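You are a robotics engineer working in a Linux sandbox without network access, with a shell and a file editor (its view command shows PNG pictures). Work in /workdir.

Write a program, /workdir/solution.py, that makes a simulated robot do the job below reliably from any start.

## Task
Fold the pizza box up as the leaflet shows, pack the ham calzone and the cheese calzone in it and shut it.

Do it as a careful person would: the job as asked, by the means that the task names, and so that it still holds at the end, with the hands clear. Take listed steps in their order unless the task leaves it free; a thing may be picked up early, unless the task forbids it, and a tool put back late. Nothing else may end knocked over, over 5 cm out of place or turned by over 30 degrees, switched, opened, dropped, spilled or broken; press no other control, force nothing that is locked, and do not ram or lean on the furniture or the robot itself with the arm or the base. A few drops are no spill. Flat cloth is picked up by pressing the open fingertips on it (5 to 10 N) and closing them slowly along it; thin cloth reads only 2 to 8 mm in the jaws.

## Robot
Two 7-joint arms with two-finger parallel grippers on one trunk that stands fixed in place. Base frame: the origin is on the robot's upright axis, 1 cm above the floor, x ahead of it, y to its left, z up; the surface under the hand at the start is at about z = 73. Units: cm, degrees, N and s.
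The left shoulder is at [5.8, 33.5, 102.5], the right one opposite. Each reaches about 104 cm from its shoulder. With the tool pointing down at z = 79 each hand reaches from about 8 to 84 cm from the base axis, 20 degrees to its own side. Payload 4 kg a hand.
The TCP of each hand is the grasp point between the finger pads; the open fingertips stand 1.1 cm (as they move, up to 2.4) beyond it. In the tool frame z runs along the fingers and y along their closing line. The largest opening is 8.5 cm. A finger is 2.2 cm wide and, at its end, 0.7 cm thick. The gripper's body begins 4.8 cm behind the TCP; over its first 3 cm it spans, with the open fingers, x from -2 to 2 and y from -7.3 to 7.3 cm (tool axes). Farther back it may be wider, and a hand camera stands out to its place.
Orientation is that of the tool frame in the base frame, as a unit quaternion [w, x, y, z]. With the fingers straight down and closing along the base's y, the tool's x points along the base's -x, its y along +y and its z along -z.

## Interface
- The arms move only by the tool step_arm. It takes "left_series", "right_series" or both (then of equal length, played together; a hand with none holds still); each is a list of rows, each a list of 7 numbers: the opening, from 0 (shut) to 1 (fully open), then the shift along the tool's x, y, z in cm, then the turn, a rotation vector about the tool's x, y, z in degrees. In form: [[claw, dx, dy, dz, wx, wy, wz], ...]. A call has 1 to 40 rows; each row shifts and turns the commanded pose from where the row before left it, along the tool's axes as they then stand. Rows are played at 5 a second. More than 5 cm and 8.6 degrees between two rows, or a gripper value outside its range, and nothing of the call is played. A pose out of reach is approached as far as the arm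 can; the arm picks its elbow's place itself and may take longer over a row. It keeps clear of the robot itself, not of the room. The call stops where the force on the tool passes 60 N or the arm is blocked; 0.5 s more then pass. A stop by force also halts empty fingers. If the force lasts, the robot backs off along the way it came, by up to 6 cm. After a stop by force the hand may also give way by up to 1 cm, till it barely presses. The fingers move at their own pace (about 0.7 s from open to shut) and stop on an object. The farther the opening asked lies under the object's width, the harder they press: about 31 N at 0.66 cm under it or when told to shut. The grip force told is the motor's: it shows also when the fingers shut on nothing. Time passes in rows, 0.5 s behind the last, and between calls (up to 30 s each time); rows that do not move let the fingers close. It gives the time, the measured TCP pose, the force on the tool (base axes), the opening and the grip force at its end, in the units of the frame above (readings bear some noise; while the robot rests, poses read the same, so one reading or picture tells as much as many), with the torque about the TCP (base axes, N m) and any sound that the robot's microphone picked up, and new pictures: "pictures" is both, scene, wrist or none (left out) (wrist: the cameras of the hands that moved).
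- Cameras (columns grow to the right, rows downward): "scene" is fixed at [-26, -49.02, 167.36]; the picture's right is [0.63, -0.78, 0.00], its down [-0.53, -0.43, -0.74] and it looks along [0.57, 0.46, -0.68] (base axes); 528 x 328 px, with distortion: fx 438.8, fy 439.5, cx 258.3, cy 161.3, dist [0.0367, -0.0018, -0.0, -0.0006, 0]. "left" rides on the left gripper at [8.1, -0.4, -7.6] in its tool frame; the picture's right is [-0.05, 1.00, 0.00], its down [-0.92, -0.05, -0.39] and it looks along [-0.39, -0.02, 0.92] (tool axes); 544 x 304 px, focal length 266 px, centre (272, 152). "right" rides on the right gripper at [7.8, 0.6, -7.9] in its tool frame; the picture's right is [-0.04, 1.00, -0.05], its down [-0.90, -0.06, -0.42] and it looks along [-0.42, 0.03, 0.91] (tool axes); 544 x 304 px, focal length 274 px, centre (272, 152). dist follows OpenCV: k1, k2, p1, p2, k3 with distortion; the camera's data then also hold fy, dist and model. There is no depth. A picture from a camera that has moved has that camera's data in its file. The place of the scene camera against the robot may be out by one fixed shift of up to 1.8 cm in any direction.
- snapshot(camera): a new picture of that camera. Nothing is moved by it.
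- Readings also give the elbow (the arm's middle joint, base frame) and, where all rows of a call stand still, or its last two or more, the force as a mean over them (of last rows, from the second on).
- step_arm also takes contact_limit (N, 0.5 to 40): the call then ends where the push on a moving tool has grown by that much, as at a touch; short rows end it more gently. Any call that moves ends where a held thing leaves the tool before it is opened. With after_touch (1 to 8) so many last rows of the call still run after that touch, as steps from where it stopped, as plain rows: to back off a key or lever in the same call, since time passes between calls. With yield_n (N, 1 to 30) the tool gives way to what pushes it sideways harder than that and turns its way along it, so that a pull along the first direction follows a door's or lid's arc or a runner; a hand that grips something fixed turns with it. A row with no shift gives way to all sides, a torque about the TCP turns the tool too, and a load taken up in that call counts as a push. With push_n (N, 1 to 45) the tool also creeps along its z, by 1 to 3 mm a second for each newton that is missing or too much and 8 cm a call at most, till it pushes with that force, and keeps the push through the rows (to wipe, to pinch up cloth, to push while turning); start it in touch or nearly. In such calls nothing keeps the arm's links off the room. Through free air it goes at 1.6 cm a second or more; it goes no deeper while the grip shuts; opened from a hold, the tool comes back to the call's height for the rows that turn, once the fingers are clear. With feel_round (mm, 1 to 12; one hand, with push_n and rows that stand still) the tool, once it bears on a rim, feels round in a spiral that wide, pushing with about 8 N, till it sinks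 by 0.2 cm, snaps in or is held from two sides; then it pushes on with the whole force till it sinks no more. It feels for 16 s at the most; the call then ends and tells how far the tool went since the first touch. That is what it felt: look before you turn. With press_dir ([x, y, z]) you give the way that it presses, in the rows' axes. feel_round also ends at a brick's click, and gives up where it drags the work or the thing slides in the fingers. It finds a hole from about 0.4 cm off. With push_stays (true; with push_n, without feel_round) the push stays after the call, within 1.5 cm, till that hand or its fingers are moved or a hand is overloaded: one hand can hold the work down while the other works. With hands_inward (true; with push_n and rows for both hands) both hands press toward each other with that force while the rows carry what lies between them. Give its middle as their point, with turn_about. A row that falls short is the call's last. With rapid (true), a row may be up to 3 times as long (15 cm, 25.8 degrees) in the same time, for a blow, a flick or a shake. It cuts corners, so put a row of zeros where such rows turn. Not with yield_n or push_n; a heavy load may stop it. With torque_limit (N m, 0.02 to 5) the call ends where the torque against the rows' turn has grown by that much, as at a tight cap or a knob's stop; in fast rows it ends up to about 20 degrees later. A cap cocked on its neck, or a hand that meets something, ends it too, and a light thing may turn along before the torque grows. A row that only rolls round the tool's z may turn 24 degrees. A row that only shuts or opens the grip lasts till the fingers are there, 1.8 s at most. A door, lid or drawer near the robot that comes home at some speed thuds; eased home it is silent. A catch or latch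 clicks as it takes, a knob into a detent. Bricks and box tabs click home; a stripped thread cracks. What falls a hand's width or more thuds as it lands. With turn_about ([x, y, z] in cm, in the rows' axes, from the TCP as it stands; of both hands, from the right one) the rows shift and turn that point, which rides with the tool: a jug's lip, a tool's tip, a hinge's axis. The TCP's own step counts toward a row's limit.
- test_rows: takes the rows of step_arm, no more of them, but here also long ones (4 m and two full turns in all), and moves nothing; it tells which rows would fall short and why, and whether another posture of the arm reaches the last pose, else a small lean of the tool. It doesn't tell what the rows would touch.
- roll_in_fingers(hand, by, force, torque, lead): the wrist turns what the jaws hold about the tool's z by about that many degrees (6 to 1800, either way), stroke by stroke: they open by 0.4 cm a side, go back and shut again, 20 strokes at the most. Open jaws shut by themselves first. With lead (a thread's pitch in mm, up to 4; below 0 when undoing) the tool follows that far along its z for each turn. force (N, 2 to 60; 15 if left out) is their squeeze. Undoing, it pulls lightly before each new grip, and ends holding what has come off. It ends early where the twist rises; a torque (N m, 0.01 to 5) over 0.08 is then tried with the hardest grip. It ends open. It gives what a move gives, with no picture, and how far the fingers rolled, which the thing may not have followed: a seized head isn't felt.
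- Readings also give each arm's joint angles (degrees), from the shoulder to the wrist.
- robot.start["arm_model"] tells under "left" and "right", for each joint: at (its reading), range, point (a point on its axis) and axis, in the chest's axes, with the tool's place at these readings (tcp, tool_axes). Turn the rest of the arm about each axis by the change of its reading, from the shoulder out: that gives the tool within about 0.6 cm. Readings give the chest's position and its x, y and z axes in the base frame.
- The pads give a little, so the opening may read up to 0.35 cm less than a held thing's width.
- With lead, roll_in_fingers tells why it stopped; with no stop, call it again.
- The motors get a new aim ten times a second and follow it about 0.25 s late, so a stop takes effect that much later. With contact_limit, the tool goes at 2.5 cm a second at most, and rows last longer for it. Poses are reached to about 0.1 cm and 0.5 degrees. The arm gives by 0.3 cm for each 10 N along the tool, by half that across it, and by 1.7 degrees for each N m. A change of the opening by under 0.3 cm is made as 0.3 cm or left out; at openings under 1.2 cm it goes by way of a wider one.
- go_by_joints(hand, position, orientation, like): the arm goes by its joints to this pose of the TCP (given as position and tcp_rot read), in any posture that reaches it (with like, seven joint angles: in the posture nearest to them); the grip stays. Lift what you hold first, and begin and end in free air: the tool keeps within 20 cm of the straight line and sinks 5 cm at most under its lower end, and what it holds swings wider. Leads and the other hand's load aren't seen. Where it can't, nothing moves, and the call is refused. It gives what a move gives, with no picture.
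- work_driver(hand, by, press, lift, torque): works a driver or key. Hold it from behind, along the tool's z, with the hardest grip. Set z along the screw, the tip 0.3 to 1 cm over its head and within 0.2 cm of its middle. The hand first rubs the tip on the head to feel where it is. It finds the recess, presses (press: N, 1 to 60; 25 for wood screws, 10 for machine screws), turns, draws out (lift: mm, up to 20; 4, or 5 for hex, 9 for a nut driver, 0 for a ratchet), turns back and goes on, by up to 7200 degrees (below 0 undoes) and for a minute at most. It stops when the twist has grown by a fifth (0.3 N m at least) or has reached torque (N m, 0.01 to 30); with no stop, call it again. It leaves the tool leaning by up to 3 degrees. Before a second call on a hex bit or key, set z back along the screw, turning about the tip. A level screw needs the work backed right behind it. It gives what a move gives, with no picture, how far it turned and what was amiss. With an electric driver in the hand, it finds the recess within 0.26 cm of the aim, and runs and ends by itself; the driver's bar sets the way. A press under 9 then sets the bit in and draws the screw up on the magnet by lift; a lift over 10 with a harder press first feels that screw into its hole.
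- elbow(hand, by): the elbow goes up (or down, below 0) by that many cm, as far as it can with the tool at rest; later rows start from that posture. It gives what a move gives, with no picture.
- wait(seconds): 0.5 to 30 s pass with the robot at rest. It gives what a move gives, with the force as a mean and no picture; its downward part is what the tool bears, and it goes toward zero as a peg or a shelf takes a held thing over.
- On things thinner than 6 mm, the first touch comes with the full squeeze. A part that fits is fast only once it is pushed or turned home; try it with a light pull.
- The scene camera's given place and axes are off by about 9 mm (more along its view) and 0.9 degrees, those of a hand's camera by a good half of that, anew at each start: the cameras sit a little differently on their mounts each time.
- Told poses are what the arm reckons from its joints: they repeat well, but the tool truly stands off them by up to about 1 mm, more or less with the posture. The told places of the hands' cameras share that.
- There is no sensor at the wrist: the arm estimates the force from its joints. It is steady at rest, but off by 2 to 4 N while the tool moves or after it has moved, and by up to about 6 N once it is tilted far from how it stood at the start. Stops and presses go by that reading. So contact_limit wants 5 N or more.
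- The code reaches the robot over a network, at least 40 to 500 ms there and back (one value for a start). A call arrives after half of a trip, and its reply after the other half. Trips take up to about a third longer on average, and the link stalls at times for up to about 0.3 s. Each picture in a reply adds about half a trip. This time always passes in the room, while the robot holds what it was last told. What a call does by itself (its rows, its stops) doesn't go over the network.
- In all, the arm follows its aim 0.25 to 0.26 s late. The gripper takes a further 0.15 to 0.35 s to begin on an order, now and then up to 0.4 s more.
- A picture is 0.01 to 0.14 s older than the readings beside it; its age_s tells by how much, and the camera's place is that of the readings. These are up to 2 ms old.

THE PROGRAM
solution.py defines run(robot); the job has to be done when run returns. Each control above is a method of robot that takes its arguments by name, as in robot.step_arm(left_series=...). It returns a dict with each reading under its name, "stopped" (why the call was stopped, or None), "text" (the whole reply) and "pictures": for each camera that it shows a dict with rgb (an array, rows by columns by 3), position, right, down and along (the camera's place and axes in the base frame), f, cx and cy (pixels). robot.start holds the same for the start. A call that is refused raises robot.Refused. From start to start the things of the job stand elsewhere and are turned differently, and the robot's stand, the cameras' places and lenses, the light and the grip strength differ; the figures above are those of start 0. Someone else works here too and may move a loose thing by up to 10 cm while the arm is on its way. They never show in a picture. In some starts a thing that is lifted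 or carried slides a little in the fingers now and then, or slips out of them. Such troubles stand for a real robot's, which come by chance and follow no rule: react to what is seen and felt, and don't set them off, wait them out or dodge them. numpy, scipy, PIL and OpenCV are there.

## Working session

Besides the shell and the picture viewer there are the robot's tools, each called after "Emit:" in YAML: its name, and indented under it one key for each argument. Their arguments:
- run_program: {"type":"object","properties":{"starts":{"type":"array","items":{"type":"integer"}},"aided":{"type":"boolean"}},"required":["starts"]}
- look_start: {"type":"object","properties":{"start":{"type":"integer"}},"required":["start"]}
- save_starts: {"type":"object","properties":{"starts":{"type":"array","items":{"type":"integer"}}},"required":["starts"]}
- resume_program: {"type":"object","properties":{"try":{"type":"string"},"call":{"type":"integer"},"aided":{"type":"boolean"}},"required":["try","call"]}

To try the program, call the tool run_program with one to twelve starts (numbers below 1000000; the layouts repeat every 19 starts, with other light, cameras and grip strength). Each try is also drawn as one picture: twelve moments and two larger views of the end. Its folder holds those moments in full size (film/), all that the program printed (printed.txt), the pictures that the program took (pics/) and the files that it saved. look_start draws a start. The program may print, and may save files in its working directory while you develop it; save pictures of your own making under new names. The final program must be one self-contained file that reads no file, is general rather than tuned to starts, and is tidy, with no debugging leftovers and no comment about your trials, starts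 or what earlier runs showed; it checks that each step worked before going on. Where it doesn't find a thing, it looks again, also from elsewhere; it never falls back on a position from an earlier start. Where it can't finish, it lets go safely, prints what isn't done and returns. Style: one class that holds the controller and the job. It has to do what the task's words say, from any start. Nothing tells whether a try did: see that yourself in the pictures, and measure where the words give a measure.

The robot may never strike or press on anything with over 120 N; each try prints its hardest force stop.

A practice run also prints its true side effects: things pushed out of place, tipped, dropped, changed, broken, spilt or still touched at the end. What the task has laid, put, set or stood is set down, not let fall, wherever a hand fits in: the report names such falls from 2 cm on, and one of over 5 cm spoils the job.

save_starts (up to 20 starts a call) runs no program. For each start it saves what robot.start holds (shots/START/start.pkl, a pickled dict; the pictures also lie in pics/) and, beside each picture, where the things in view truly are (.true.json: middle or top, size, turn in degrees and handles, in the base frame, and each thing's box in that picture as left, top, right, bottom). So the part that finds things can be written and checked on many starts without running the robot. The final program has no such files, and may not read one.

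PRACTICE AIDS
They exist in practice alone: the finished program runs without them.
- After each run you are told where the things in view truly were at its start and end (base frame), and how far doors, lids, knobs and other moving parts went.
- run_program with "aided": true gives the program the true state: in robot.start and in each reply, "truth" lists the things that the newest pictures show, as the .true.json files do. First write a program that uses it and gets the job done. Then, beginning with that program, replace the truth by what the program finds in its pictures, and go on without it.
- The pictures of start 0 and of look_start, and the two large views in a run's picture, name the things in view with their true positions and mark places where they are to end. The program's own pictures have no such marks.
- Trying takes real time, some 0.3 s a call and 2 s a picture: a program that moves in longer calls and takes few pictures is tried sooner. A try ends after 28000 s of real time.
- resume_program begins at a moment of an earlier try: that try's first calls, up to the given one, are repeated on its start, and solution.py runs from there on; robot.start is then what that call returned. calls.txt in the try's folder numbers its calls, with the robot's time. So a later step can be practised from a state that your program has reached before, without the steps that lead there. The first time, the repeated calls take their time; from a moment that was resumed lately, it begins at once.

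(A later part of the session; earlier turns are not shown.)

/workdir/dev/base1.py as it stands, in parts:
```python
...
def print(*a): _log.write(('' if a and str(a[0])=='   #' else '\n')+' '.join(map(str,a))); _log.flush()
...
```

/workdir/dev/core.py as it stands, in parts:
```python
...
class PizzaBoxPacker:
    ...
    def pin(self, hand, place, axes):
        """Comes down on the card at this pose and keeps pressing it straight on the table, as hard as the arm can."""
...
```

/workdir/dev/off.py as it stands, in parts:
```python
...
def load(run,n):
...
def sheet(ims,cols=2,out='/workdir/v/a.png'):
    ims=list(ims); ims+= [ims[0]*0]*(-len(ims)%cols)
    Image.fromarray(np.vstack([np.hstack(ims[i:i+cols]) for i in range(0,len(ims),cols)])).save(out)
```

View /workdir/runs/092_start223/film.png

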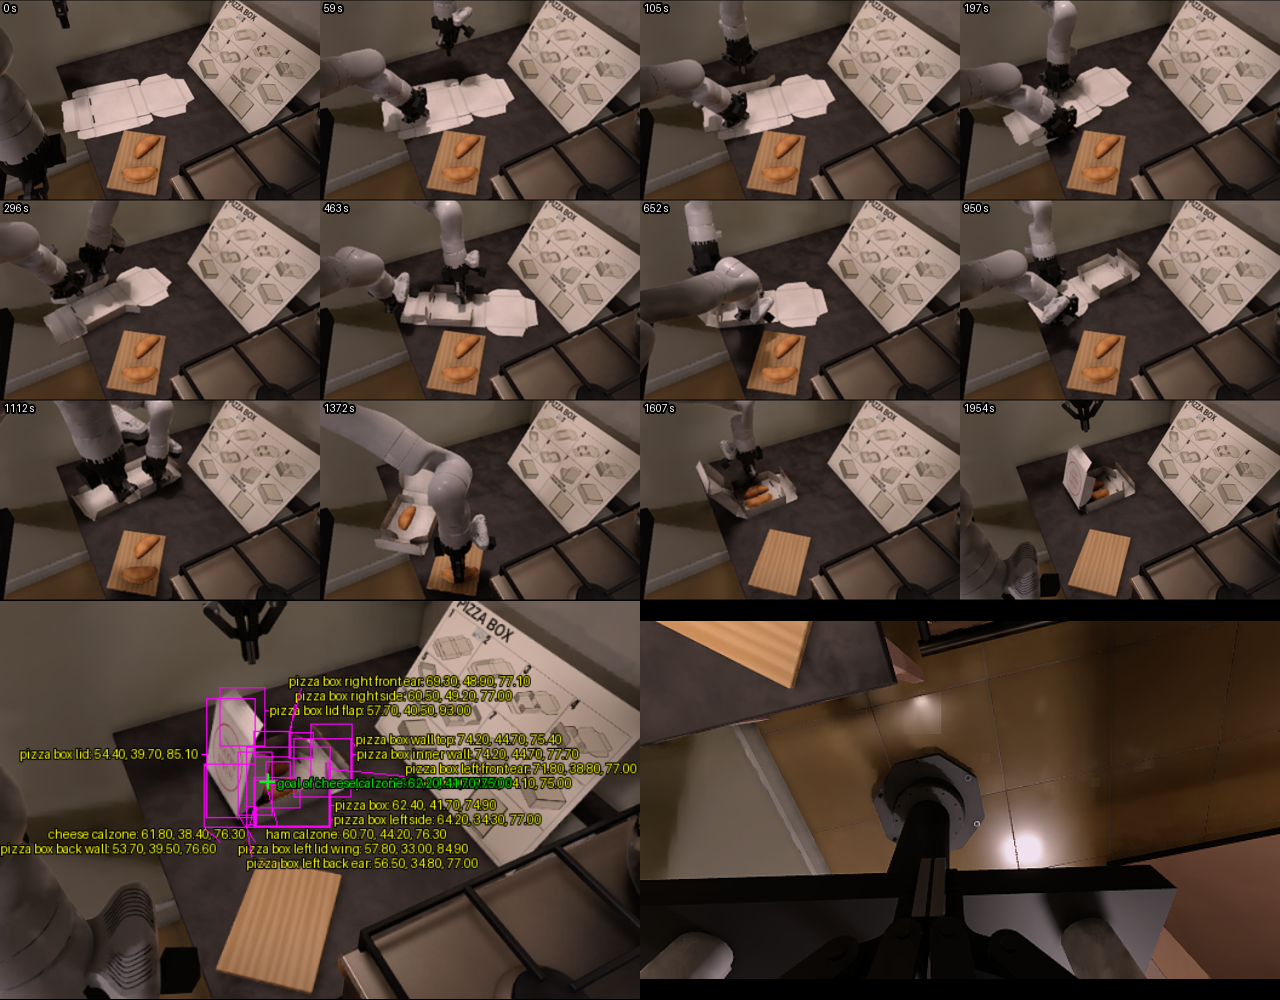

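```bash
cd /workdir; python3 - <<'E'
L=[l.split() for l in open('/workdir/runs/092_start223/calls.txt') if l[0].isdigit()]
o=''
for l in L[150:400]:
    o+= f' [{l[0]}@{float(l[1]):.0f}]' if l[3]=='snapshot' else l[3][0]
print(o)
E
ls runs/092_start223/pics/*.png | xargs -n1 basename | tr '\n' ' '; cat dev/dbg.py | cut -c1-260
```

```text
sg [153@458] [154@459]ssssssssssssssssgg [173@532]g [175@536]ssg [179@549] [180@550]sssssssssssgg [194@588]g [196@595]g [198@603]sssssssg [207@623]gg [210@630]sssg [215@642] [216@642]sssssssssssgg [230@696]gg [233@703]g [235@713]sssssssg [244@731]g [246@735]ssgg [251@750] [252@750]sssssssssssssssssssssssssssgg [282@830]g [284@856]g [286@870]ssssssssg [296@902]g [298@914]ssg [302@924] [303@925]sssssssssssssssg [320@978]sssg [325@988] [326@989]ssssssssssg [338@1026]ssg [342@1040] [343@1040]ssssssssssssgg [358@1085]g [360@1095]g [362@1104]ssssssssg [372@1133]g [374@1145]sssg [379@1159] [380@1159]ssssssssssgg [393@1189]g [395@1196]sssss
000_left.png 000_right.png 000_scene.png 005_left.png 008_left.png 011_left.png 015_right.png 019_left.png 027_right.png 034_left.png 035_right.png 054_left.png 058_left.png 061_left.png 072_left.png 074_left.png 079_left.png 080_right.png 100_left.png 104_left.png 107_left.png 111_left.png 112_right.png 121_right.png 126_left.png 127_right.png 135_right.png 141_left.png 142_right.png 151_right.png 157_left.png 158_right.png 167_left.png 170_left.png 172_left.png 182_left.png 184_left.png 188_left.png 189_right.png 211_left.png 213_left.png 218_left.png 219_right.png 234_left.png 236_left.png 238_left.png 248_left.png 251_right.png 256_left.png 257_right.png 273_left.png 276_left.png 278_left.png 288_left.png 290_left.png 295_left.png 296_right.png 328_left.png 331_left.png 333_left.png 344_left.png 346_left.png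 350_left.png 351_right.png 369_right.png 374_left.png 375_right.png 388_left.png 392_left.png 393_right.png 409_left.png 411_right.png 413_left.png 424_left.png 426_right.png 431_left.png 432_right.png 446_left.png 448_right.png 456_left.png 457_right.png 461_left.png 464_right.png 470_left.png 471_right.png 480_left.png 482_left.png 484_left.png 488_left.png 491_left.png 513_left.png 515_left.png 517_left.png 520_left.png 544_left.png 546_left.png 549_left.png 551_left.png 554_left.png 590_left.png 592_left.png 594_left.png 597_left.png 600_left.png 623_left.png 625_left.png 627_left.png 629_left.png 639_left.png 641_left.png 659_left.png 661_left.png 664_left.png 671_left.png 673_left.png 676_left.png 679_left.png 688_left.png 690_left.png 692_left.png 695_left.png 702_left.png 704_left.png 706_left.png 713_left.png 715_left.png 717_left.png 720_left.png 727_left.png 729_left.png 
import pickle, base64, traceback, time
np.set_printoptions(precision=1,suppress=True,linewidth=200)
_log=open('log.txt','w'); _all=open('all.txt','w')
def log(*a,both=True):
    for f in (_log,_all) if both else (_all,): f.write(' '.join(map(str,a))+'\n'); f.flush()
SH={'left side':'LS','right side':'RS','left front ear':'LFE','right front ear':'RFE','left back ear':'LBE','right back ear':'RBE','front wall':'FW','wall top':'WT','inner wall':'IW','back wall':'BW','lid':'LID','left lid wing':'LW','right lid wing':'RW','lid 
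class Spy:
    def __init__(s,r): s.r=r; s.start=r.start; s.Refused=r.Refused; s.n=0; s.T={}; s.shown={}; s.job=None; s.loud=False; s.see(r.start)
    def see(s,rep):
        s.new={t['name'].replace('pizza box ',''):t for t in rep.get('truth') or []}; s.T.update(s.new)
    def changes(s):
        out=[]
        for k,v in SH.items():
            if k in s.new and abs(s.new[k]['now']-s.shown.get(k,0))>1.5: s.shown[k]=s.new[k]['now']; out.append(f"{v}={s.shown[k]:.0f}")
        for k in ('pizza box','ham calzone','cheese calzone'):
            b=s.new.get(k)
            if b:
                v=np.array([*b['centre'],b['yaw'],b['tilt']])
                if (abs(v-s.shown.get(k,0))>[.15,.15,.15,1.5,1.5]).any(): s.shown[k]=v; out.append(f'{k[:3]}{v}')
        return ' '.join(out)
    def __getattr__(s,name):
        def call(**kw):
            g=''
            if name=='go_by_joints':
                j=s.job; h=kw['hand']; B=j.balls(h,*j.place_arm(h,np.linspace(j.posture(h)[0],kw['like'],12))); O=j.balls_now(OTHER[h])
                g='gaps '+' '.join(f'{v[0]:.1f}/{v.min():.1f}/{v[-1]:.1f}' for v in (j.gap(B,O[k:],RADII[k:],k) for k in (0,14)))
            try: rep=getattr(s.r,name)(**kw)
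            except s.Refused as e: log('REFUSED',name,g or str(e)[:150]); raise
            s.n+=1; s.see(rep); j=s.job; out=f"{s.n} {name[:4]} t={rep.get('t')}"
            for h in HANDS:
                if (h+'_series' in kw or kw.get('hand')==h) and h+'_position' in rep:
                    R=Rotation.from_quat(np.roll(rep[h+'_tcp_rot'],-1)).as_matrix(); p=np.array(rep[h+'_position']); w=rep[h+'_width']
                    tip=TIP+5.715*(np.sqrt(1-(w/11.43-0.103)**2)-0.9947)
                    out+=f" {h[0]}{j.to_box(p+R[:,2]*tip)} F{np.round(rep[h+'_wrist_force']@turn(Z,j.box[2])).astype(int)}"+(f" w{w} g{rep[h+'_finger_force']:.0f}" if w>0.05 else '')
            if j.pinning and j.pinning+'_position' in rep:
                d=(rep[j.pinning+'_position']-j.aim[j.pinning][0])@turn(Z,j.box[2])
                if abs(d-s.shown.get('d',0)).max()>.15: s.shown['d']=d; out+=f' pin{d}'
            ex={k:v for k,v in rep.items() if k not in ('text','taken','t','truth','pictures','chest position','chest axes','head pan, tilt') and v is not None and not k.startswith(('left_','right_'))}
            ex={k[:150]:str(v)[:90] for k,v in ex.items() if 'stopped in' not in k and 'joints allow' not in k}
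            log(out,g,'#',s.changes(),ex or '',both=s.loud or any('so far' not in k and 'left the tool' not in v and not ('changed by as much' in v and kw.get('contact_limit',9)<7) for k,v in ex.items()))
            return rep
        return call
class Dbg(PizzaBoxPacker):
    sought=dict.fromkeys(HANDS,np.inf); shunned=[]; loose=packed=[]; slipped_at=None
    def __init__(s,robot):
        spy=Spy(robot); spy.job=s
        if STATE:
            d=pickle.loads(base64.b64decode(STATE)); spy.n=d.pop('n'); spy.T=d.pop('T')|spy.T; s.__dict__.update(d); s.robot=spy
            s.reading=spy.wait(seconds=0.5)
        else: super().__init__(spy)
    def mark(s,tag):
        r=s.robot
        log(f'== {tag} call {r.n} t={s.reading["t"]} box{s.box}',' '.join(f"{v}={r.T[k]['now']:.0f}"+'?'*(k not in r.new) for k,v in SH.items() if k in r.T and abs(r.T[k]['now'])>1))
        pickle.dump({k:v for k,v in s.__dict__.items() if k not in('robot','reading')}|{'n':r.n,'T':r.T},open(f'state{r.n}.pkl','wb'))
    def snap(s,*cams):
        for c in cams or ('scene',): s.robot.snapshot(camera=c)
    def true_box(s):
        T=s.robot.new; b=s.robot.T['pizza box']; c=np.array(b['centre'][:2]); yaw=b['yaw']
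        P={'left side':(-7.65,0),'right side':(7.65,0),'front wall':(0,-7.65),'back wall':(0,7.65)}
        A=np.array([v for k,v in P.items() if k in T]+[(0,0)]); B=np.array([T[k]['pivot'][:2] for k in P if k in T]+[c])
        if len(A)>3:
            yaw=np.degrees(np.angle((((B-B.mean(0))@[1,1j])*((A-A.mean(0))@[1,-1j])).sum())); c=B.mean(0)-turn(Z,yaw)[:2,:2]@A.mean(0)
        return np.array([*c,yaw])
class Stop(Exception): pass
class Shadow(Dbg):
    patience=0
    def err(s):
        if 'pizza box' not in s.robot.new: return '[?]'
        d=(s.box-s.true_box()+180)%360-180; d[:2]=(d*(1,1,0)@turn(Z,s.box[2]))[:2]; return str(d)
    def ferr(s,names=None):
        T=s.robot.new; return ' '.join(f"{SH[v]}={s.folds[k]:.0f}/{T[v]['now']:.0f}" for k,v in NM.items() if v in T and (k in (names or ()) or abs(s.folds[k]-T[v]['now'])>8))
    def note(s,e):
        tb=traceback.extract_tb(e.__traceback__); log('!!',s.robot.n,str(e)[:110],'<',' '.join(f.name for f in tb[1:]))
        s.dump(); s.patience-='work is out of reach' not in str(e)
        if s.patience<0: s.snap('scene'); raise Stop()
        return super().note(e)
    def find_box(s,*a,**k):
        s.share=super().find_box(*a,**k); return s.share
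    def fit_box(s,views,**k):
        s.share=super().fit_box(views,**k); return s.share
    def view(s,*a):
        v=super().view(*a)
        if len(a)<2 or not a[1]: pickle.dump((s.reading|{'pictures':None},s.robot.new,s.true_box(),{k:x for k,x in s.__dict__.items() if k not in('robot','reading','last') and not callable(x)}),open(f'view{s.robot.n}.pkl','wb'))
        return v
    def track_box(s,hands):
        b=s.box.copy()
        try: super().track_box(hands)
        finally: log(f'  track {s.robot.n} {s.share:.2f} moved{s.box-b} err{s.err()}',both=s.share<.55 or 'pizza box' in s.robot.new and (abs((s.box-s.true_box()+180)%360-180)>(.4,.4,1.5)).any())
    def inspect(s,creases=()):
        try: return super().inspect(creases)
        finally: log(f'  inspect {s.robot.n} {s.share:.2f} err{s.err()}',s.ferr(creases)); s.save()
    def dump(s):
        pickle.dump((s.reading|{'pictures':None},s.robot.new,s.true_box(),{k:x for k,x in s.__dict__.items() if k not in('robot','reading','last') and not callable(x)}),open(f'dump{s.robot.n}.pkl','wb'))
    def save(s):
        r=s.robot; pickle.dump({k:v for k,v in s.__dict__.items() if k not in('robot','reading','last','patience') and not callable(v)}|{'n':r.n,'T':r.T},open(f'state{r.n}.pkl','wb'))
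    def survey(s,p):
        super().survey(p); T=s.robot.T
        log(f'survey {s.robot.n} box{s.box} err{s.err()} table {s.table:.2f}/{T["pizza box"]["centre"][2]-.15:.2f}'); s.save()
    def perform(s,step,plan=None):
        plan=plan or next(step); L=step.gi_frame.f_locals
        ln=lambda a:f'{np.degrees(np.arccos(min(1,-a[2,2]))):.0f}'
        if plan.cost<np.inf: log(s.robot.n,step.__name__,*[L[k] for k in ('name','sx','sy') if k in L],L['way'][-1] if 'way' in L else '',plan.hand[0],f'c{plan.cost:.1f} lean',ln(plan.poses[-1][1]),ln(plan.pin.poses[1][1]) if plan.pin else '')
        super().perform(step,plan)
    def pack_one(s,plan):
        c,berth=plan.calzone,plan.berth
        if plan.cost<np.inf: log(s.robot.n,'pack',c.place,c.yaw,berth[0],plan.hand[0],f'c{plan.cost:.1f} l{np.degrees(np.arccos(-plan.tag[0][2,2])):.0f} spin{plan.tag[1]:.0f} h{plan.tag[2]}')
        super().pack_one(plan)
NM={'side-1':'left side','side1':'right side','ear-1-1':'left front ear','ear1-1':'right front ear','ear-11':'left back ear','ear11':'right back ear','front':'front wall','top':'wall top','inner':'inner wall','back':'back wall','lid':'lid','wing-1':'left lid w
def run(robot):
    try: main(robot)
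    except Stop: pass
    except Exception: log('\n'.join(l[:160] for l in traceback.format_exc().split('\n') if '^^' not in l)[-700:])
```

```bash
cd /workdir; cat > /tmp/a.py <<'E'
from off import *
d='/workdir/runs/092_start223/pics/'
F=sorted(glob.glob(d+'*t.png'))[2:]
L=[l.split() for l in open(d+'../calls.txt') if l[0].isdigit() and 'snapshot' in l]
M={int(l[0]):f for l,f in zip(L,F)}
ims=[]
for n in (173,194,210,216,230,244,246,252,282,296,298,302):
    im=np.array(Image.open(M[n]).convert('RGB')); cv2.putText(im,str(n),(5,20),0,.7,(255,255,0),2); ims.append(im)
sheet(ims,3)
E
dev/py /tmp/a.py; sed -n '216,232p;253,284p' runs/092_start223/calls.txt | tr '\n' ';' | sed 's/ s step_arm//g'
```

```text
216 642.5 s snapshot;217 651.8;218 659.6;219 668.5;220 677.3;221 679.0;222 681.8;223 682.9;224 685.0;225 686.2;226 688.0;227 689.4;228 693.1 s go_by_joints;229 695.9 s go_by_joints;230 696.2 s snapshot;231 700.6 s go_by_joints;232 702.9 s go_by_joints;253 759.9;254 767.9;255 776.8;256 785.6;257 787.4;258 789.0;259 790.6;260 792.3;261 793.9;262 795.5;263 797.1;264 798.7;265 800.4;266 802.0;267 803.6;268 805.2;269 806.8;270 808.4;271 810.1;272 811.6;273 813.2;274 815.5;275 817.0;276 818.8;277 820.8;278 822.4;279 823.8;280 826.7 s go_by_joints;281 829.3 s go_by_joints;282 829.7 s snapshot;283 855.3 s go_by_joints;284 855.6 s snapshot;
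```

View /workdir/v/a.png

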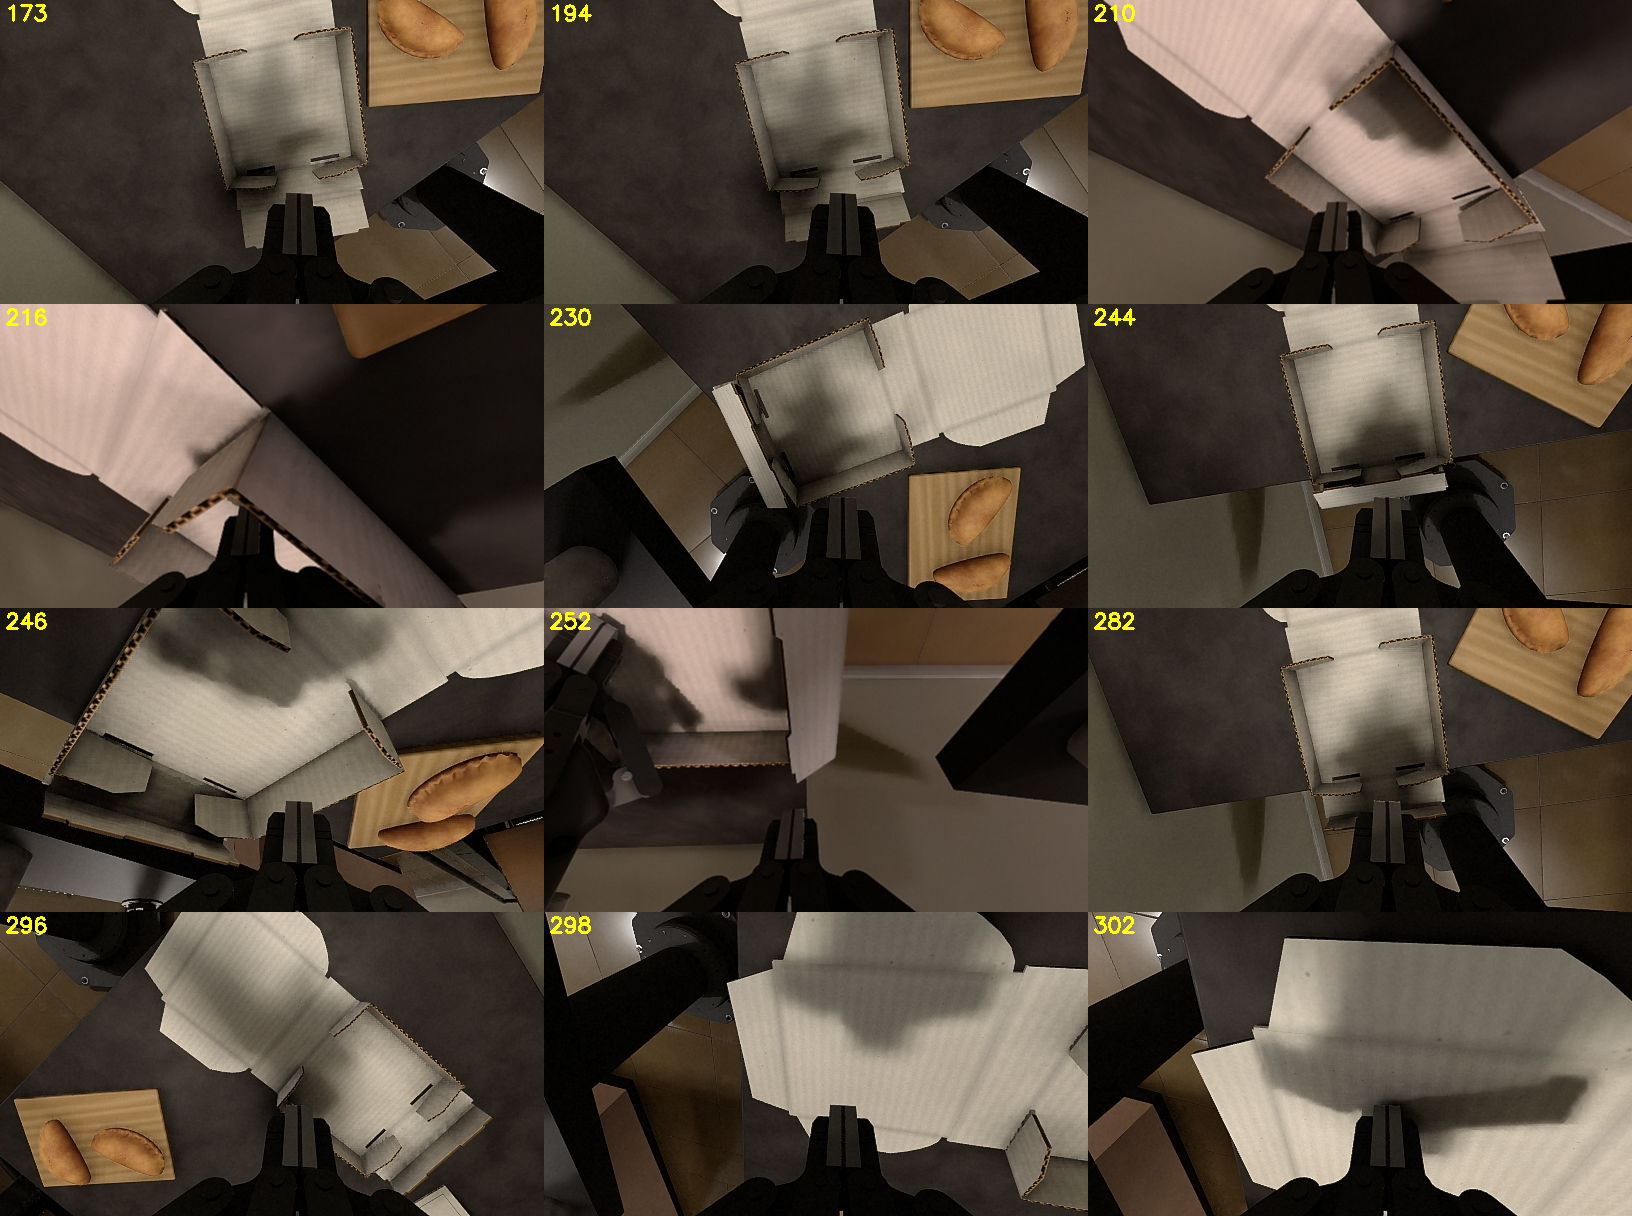

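```bash
cd /workdir; cat > dev/tops.py <<'E'
import glob,re,os,sys,pickle
R=[]
for d in sorted(sum((glob.glob(f'/workdir/runs/{a}_*') for a in sys.argv[1:]),[])):
    if not os.path.exists(d+'/log.txt'): continue
    L=open(d+'/log.txt').read().split('\n'); A=open(d+'/all.txt').read().split('\n'); n=int(d.split('start')[1])
    for i,l in enumerate(A):
        if ' crease_top ' in l and not l.startswith('!!'):
            j=next(k for k in range(i,len(A)) if 'inspect' in A[k] or k==len(A)-1)
            m=re.search(r'inspect (\d+)',A[j])
            if not m: continue
            T=pickle.load(open(f'{d}/state{m[1]}.pkl','rb'))['T']
            seg=A[i:j]; pin=[re.search(r'[lr]\[.*?g\d+',s) for s in seg if re.search(r' w0\.\d+ g',s)]
            wt=[int(x) for s in seg for x in re.findall(r'WT=(-?\d+)',s)]
            tr=[re.search(r'err(.*)',s)[1] for s in seg if 'track' in s]
            R.append((n%19,f"L{n%19} {n} {' '.join(l.split()[2:])} FW{T['front wall']['now']:.0f} WT{T['wall top']['now']:.0f} IW{T['inner wall']['now']:.0f} pk{max(wt,default=0)} err{tr[-1] if tr else ''} "+' '.join(p[0] for p in pin[:2] if p)))
for _,s in sorted(R): print(re.sub(r'\s+',' ',s))
E
python3 dev/tops.py 087 088 089 | cut -c1-170
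```

```text
L0 114 l c1.8 lean 0 14 FW31 WT38 IW2 pk73 err[-0. -0.3 0.3] l[-2. -7.8 4.7] F[ 2 -1 7] w0.32 g22 l[ -2. -11.7 0.9] F[4 5 5] w0.32 g22
L0 114 l c2.0 lean 12 14 FW31 WT39 IW2 pk74 err[ 0.1 -0.3 -0.5] l[-2. -7.7 4.8] F[ 1 -2 3] w0.29 g22 l[ -1.9 -11.7 1. ] F[1 5 4] w0.36 g21
L0 152 l c1.8 lean 0 14 FW32 WT38 IW2 pk74 err[ 0.1 -0.3 -0.5] l[-2. -7.6 4.6] F[ 2 -3 4] w0.32 g16 l[ -2. -11.6 0.9] F[3 3 4] w0.36 g17
L1 115 r c2.8 lean 24 14 FW34 WT39 IW2 pk74 err[-0. 0. 0.1] r[ 1.7 -7.7 5.2] F[ 1 -3 4] w0.32 g36 r[ 1.7 -12.1 1.4] F[ 2 -2 4] w0.32 g37
L1 153 r c2.6 lean 24 14 FW33 WT38 IW2 pk73 err[ 0.2 -0. -0.6] r[ 1.7 -7.7 5.1] F[ 3 -1 3] w0.31 g21 r[ 1.8 -11.9 1.4] F[ 4 -3 4] w0.36 g22
L2 116 r c3.1 lean 12 14 FW33 WT39 IW2 pk74 err[-0.1 -0. 0.8] r[ 1.9 -7.7 4.8] F[ 1 -1 4] w0.31 g19 r[ 1.8 -12. 1.1] F[ 0 -3 6] w0.35 g19
L3 117 r c3.0 lean 12 14 FW32 WT40 IW2 pk76 err[ 0.1 0.1 -0.5] r[-1.9 -7.7 4.9] F[-1 -3 3] w0.31 g32 r[ -1.8 -12.1 1.1] F[ 0 -4 5] w0.31 g31
L4 118 r c2.8 lean 12 14 FW33 WT39 IW2 pk75 err[-0.1 0. -0.2] r[-1.8 -7.7 4.9] F[ 0 -4 3] w0.28 g30 r[ -1.8 -12.1 1.1] F[ 0 -5 4] w0.32 g29
L4 156 r c1.7 lean 0 14 FW32 WT38 IW2 pk71 err[ 0.2 -0.2 0.1] r[ 2. -7.6 4.7] F[-2 -2 4] w0.29 g21 r[ 2. -11.8 0.9] F[-2 -1 4] w0.31 g21
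L5 138 r c1.1 lean 0 14 FW30 WT39 IW1 pk74 err[ 0.2 -0. -1.6] r[ 1.9 -7.6 4.7] F[-1 -2 6] w0.31 g17 r[ 2. -12. 0.8] F[ 2 -2 6] w0.37 g16
L6 139 r c1.2 lean 0 14 FW31 WT42 IW2 pk80 err[ 0.1 0.1 -1.9] r[ 2. -7.7 4.7] F[ 0 -3 4] w0.32 g36 r[ 2.1 -12.1 0.8] F[ 1 -4 4] w0.32 g36
L6 158 r c1.2 lean 0 14 FW32 WT39 IW2 pk75 err[-0.3 -0.1 0.1] r[-2. -7.6 4.6] F[ 0 -3 6] w0.31 g16 r[ -2. -11.9 0.8] F[ 1 -4 4] w0.37 g16
L7 121 r c2.2 lean 0 14 FW32 WT40 IW2 pk76 err[0. 0. 0.3] r[ 2. -7.7 4.6] F[ 0 -1 5] w0.27 g16 r[ 2. -12. 0.8] F[-3 -3 3] w0.32 g17
L7 140 r c1.5 lean 0 26 FW33 WT40 IW2 pk75 err[ 0.2 0.1 -0.6] r[ 2. -7.7 4.7] F[1 0 2] w0.3 g22 r[ 2. -12. 0.9] F[-1 0 2] w0.3 g22
L7 159 r c1.1 lean 0 14 FW33 WT39 IW2 pk74 err[-0. -0.1 -0.1] r[ 2. -7.7 4.7] F[ 3 -2 4] w0.28 g21 r[ 2. -11.9 0.9] F[1 0 4] w0.33 g21
L7 178 r c0.8 lean 0 14 FW32 WT41 IW2 pk79 err[-0. 0.1 0.8] r[-2. -7.7 4.7] F[ 3 -2 4] w0.32 g39 r[ -2.1 -12.1 0.9] F[ 2 -3 2] w0.32 g40
L8 122 r c1.1 lean 0 14 FW32 WT40 IW2 pk77 err[ 0.3 -0.1 -0.1] r[ 2. -7.7 4.7] F[ 3 -3 4] w0.27 g34 r[ 2. -11.8 0.9] F[1 0 5] w0.3 g34
L8 160 r c1.2 lean 0 14 FW31 WT39 IW2 pk75 err[ 0.2 -0.1 0.2] r[ 2. -7.6 4.7] F[1 0 6] w0.32 g20 r[ 2. -11.9 0.8] F[ 0 -1 5] w0.32 g20
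L10 124 r c1.2 lean 0 14 FW32 WT40 IW2 pk77 err[ 0.2 0.1 -1.4] r[ 2. -7.8 4.7] F[ 0 -2 6] w0.33 g25 r[ 2.1 -12. 0.8] F[ 1 -1 5] w0.33 g26
L10 124 r c1.2 lean 0 14 FW33 WT41 IW2 pk78 err[ 0.1 0.1 -1.3] r[ 2. -7.6 4.6] F[-1 -3 4] w0.33 g26 r[ 2.1 -11.9 0.8] F[ 1 -2 5] w0.36 g26
L10 143 r c1.2 lean 0 14 FW32 WT40 IW2 pk77 err[ 0.2 -0.2 -0.7] r[-2.1 -7.7 4.7] F[ 0 -3 5] w0.33 g32 r[ -2. -11.8 0.9] F[-1 -1 2] w0.33 g32
L10 162 r c1.2 lean 0 14 FW33 WT41 IW2 pk78 err[ 0.1 -0. -0.7] r[ 2. -7.7 4.6] F[ 1 -3 4] w0.33 g29 r[ 2. -11.9 0.9] F[ 1 -3 4] w0.33 g29
L11 144 r c3.2 lean 12 14 FW32 WT37 IW2 pk72 err[-0.1 -0.2 0.6] r[ 1.8 -7.7 5. ] F[1 0 0] w0.33 g39 r[ 1.8 -11.8 1.2] F[0 0 2] w0.33 g39
L12 145 r c1.3 lean 0 14 FW32 WT40 IW2 pk76 err[ 0.1 -0.1 -0.5] r[ 2. -7.6 4.7] F[ 1 -2 3] w0.32 g23 r[ 2. -11.9 0.9] F[ 2 -3 4] w0.32 g23
L13 146 r c1.4 lean 0 14 FW31 WT42 IW2 pk79 err[ 0. -0.1 0.2] r[ 2. -7.7 4.6] F[-3 -2 2] w0.29 g37 r[ 2. -11.8 0.8] F[-1 -1 2] w0.31 g37
L14 128 r c3.7 lean 12 14 FW33 WT39 IW2 pk75 err[0.1 0. 0.4] r[-1.8 -7.7 4.9] F[-1 -2 3] w0.28 g18 r[ -1.8 -12. 1.1] F[ 0 -3 5] w0.35 g18
L14 166 r c3.5 lean 24 14 FW31 WT42 IW1 pk79 err[-0.2 -0. -0.3] r[ 1.7 -7.8 5.2] F[ 1 -4 2] w0.32 g30 r[ 1.8 -12. 1.3] F[ 2 -4 4] w0.32 g30
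L15 129 r c3.0 lean 12 14 FW33 WT38 IW2 pk74 err[ 0.1 0.1 -0.7] r[-1.9 -7.7 4.9] F[-2 -2 4] w0.33 g27 r[ -1.8 -12.1 1.1] F[-2 -4 4] w0.33 g27
L16 149 r c1.1 lean 0 14 FW32 WT41 IW2 pk77 err[ 0.1 -0.2 0. ] r[ 1.9 -7.7 4.6] F[ 2 -2 4] w0.33 g24 r[ 2. -11.8 0.8] F[2 1 4] w0.33 g24
L16 168 r c1.1 lean 0 14 FW32 WT39 IW2 pk74 err[ 0.3 -0.2 -0.2] r[ 2. -7.7 4.6] F[ 0 -1 5] w0.32 g16 r[ 2. -11.8 0.8] F[0 3 4] w0.36 g16
L17 112 r c2.2 lean 12 14 FW33 WT38 IW2 pk74 err[ 0.2 -0.1 0. ] r[ 1.9 -7.7 4.8] F[ 0 -1 2] w0.29 g22 r[ 1.8 -12. 1. ] F[ 1 -1 3] w0.32 g22
L17 131 r c2.3 lean 12 14 FW34 WT40 IW2 pk75 err[ 0.2 -0.1 -0.3] r[ 1.9 -7.7 4.9] F[ 0 -3 5] w0.33 g34 r[ 1.9 -11.8 1.2] F[ 2 -3 5] w0.33 g34
L18 151 r c1.5 lean 0 14 FW32 WT40 IW2 pk76 err[ 0.1 -0.1 0.1] r[ 2. -7.6 4.7] F[-2 -2 4] w0.28 g26 r[ 2. -11.9 0.9] F[ 0 -3 4] w0.33 g26
```

```bash
cd /workdir && cmp solution.py /tmp/sol_092.py && echo same && wc src/*.py solution.py && ls
```

```text
same
   127    867   5965 src/00_head.py
    20    140   1263 src/10_init.py
   366   2501  21254 src/20_motion.py
   157   1113   9226 src/30_box.py
   269   2138  16216 src/40_fold.py
   252   1843  15248 src/50_see.py
   118    966   7963 src/60_room.py
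   340   2056  18548 src/70_job.py
  1649  11624  95683 solution.py
  3298  23248 191366 total
dev
pics
runs
shots
solution.py
src
start0
v
```

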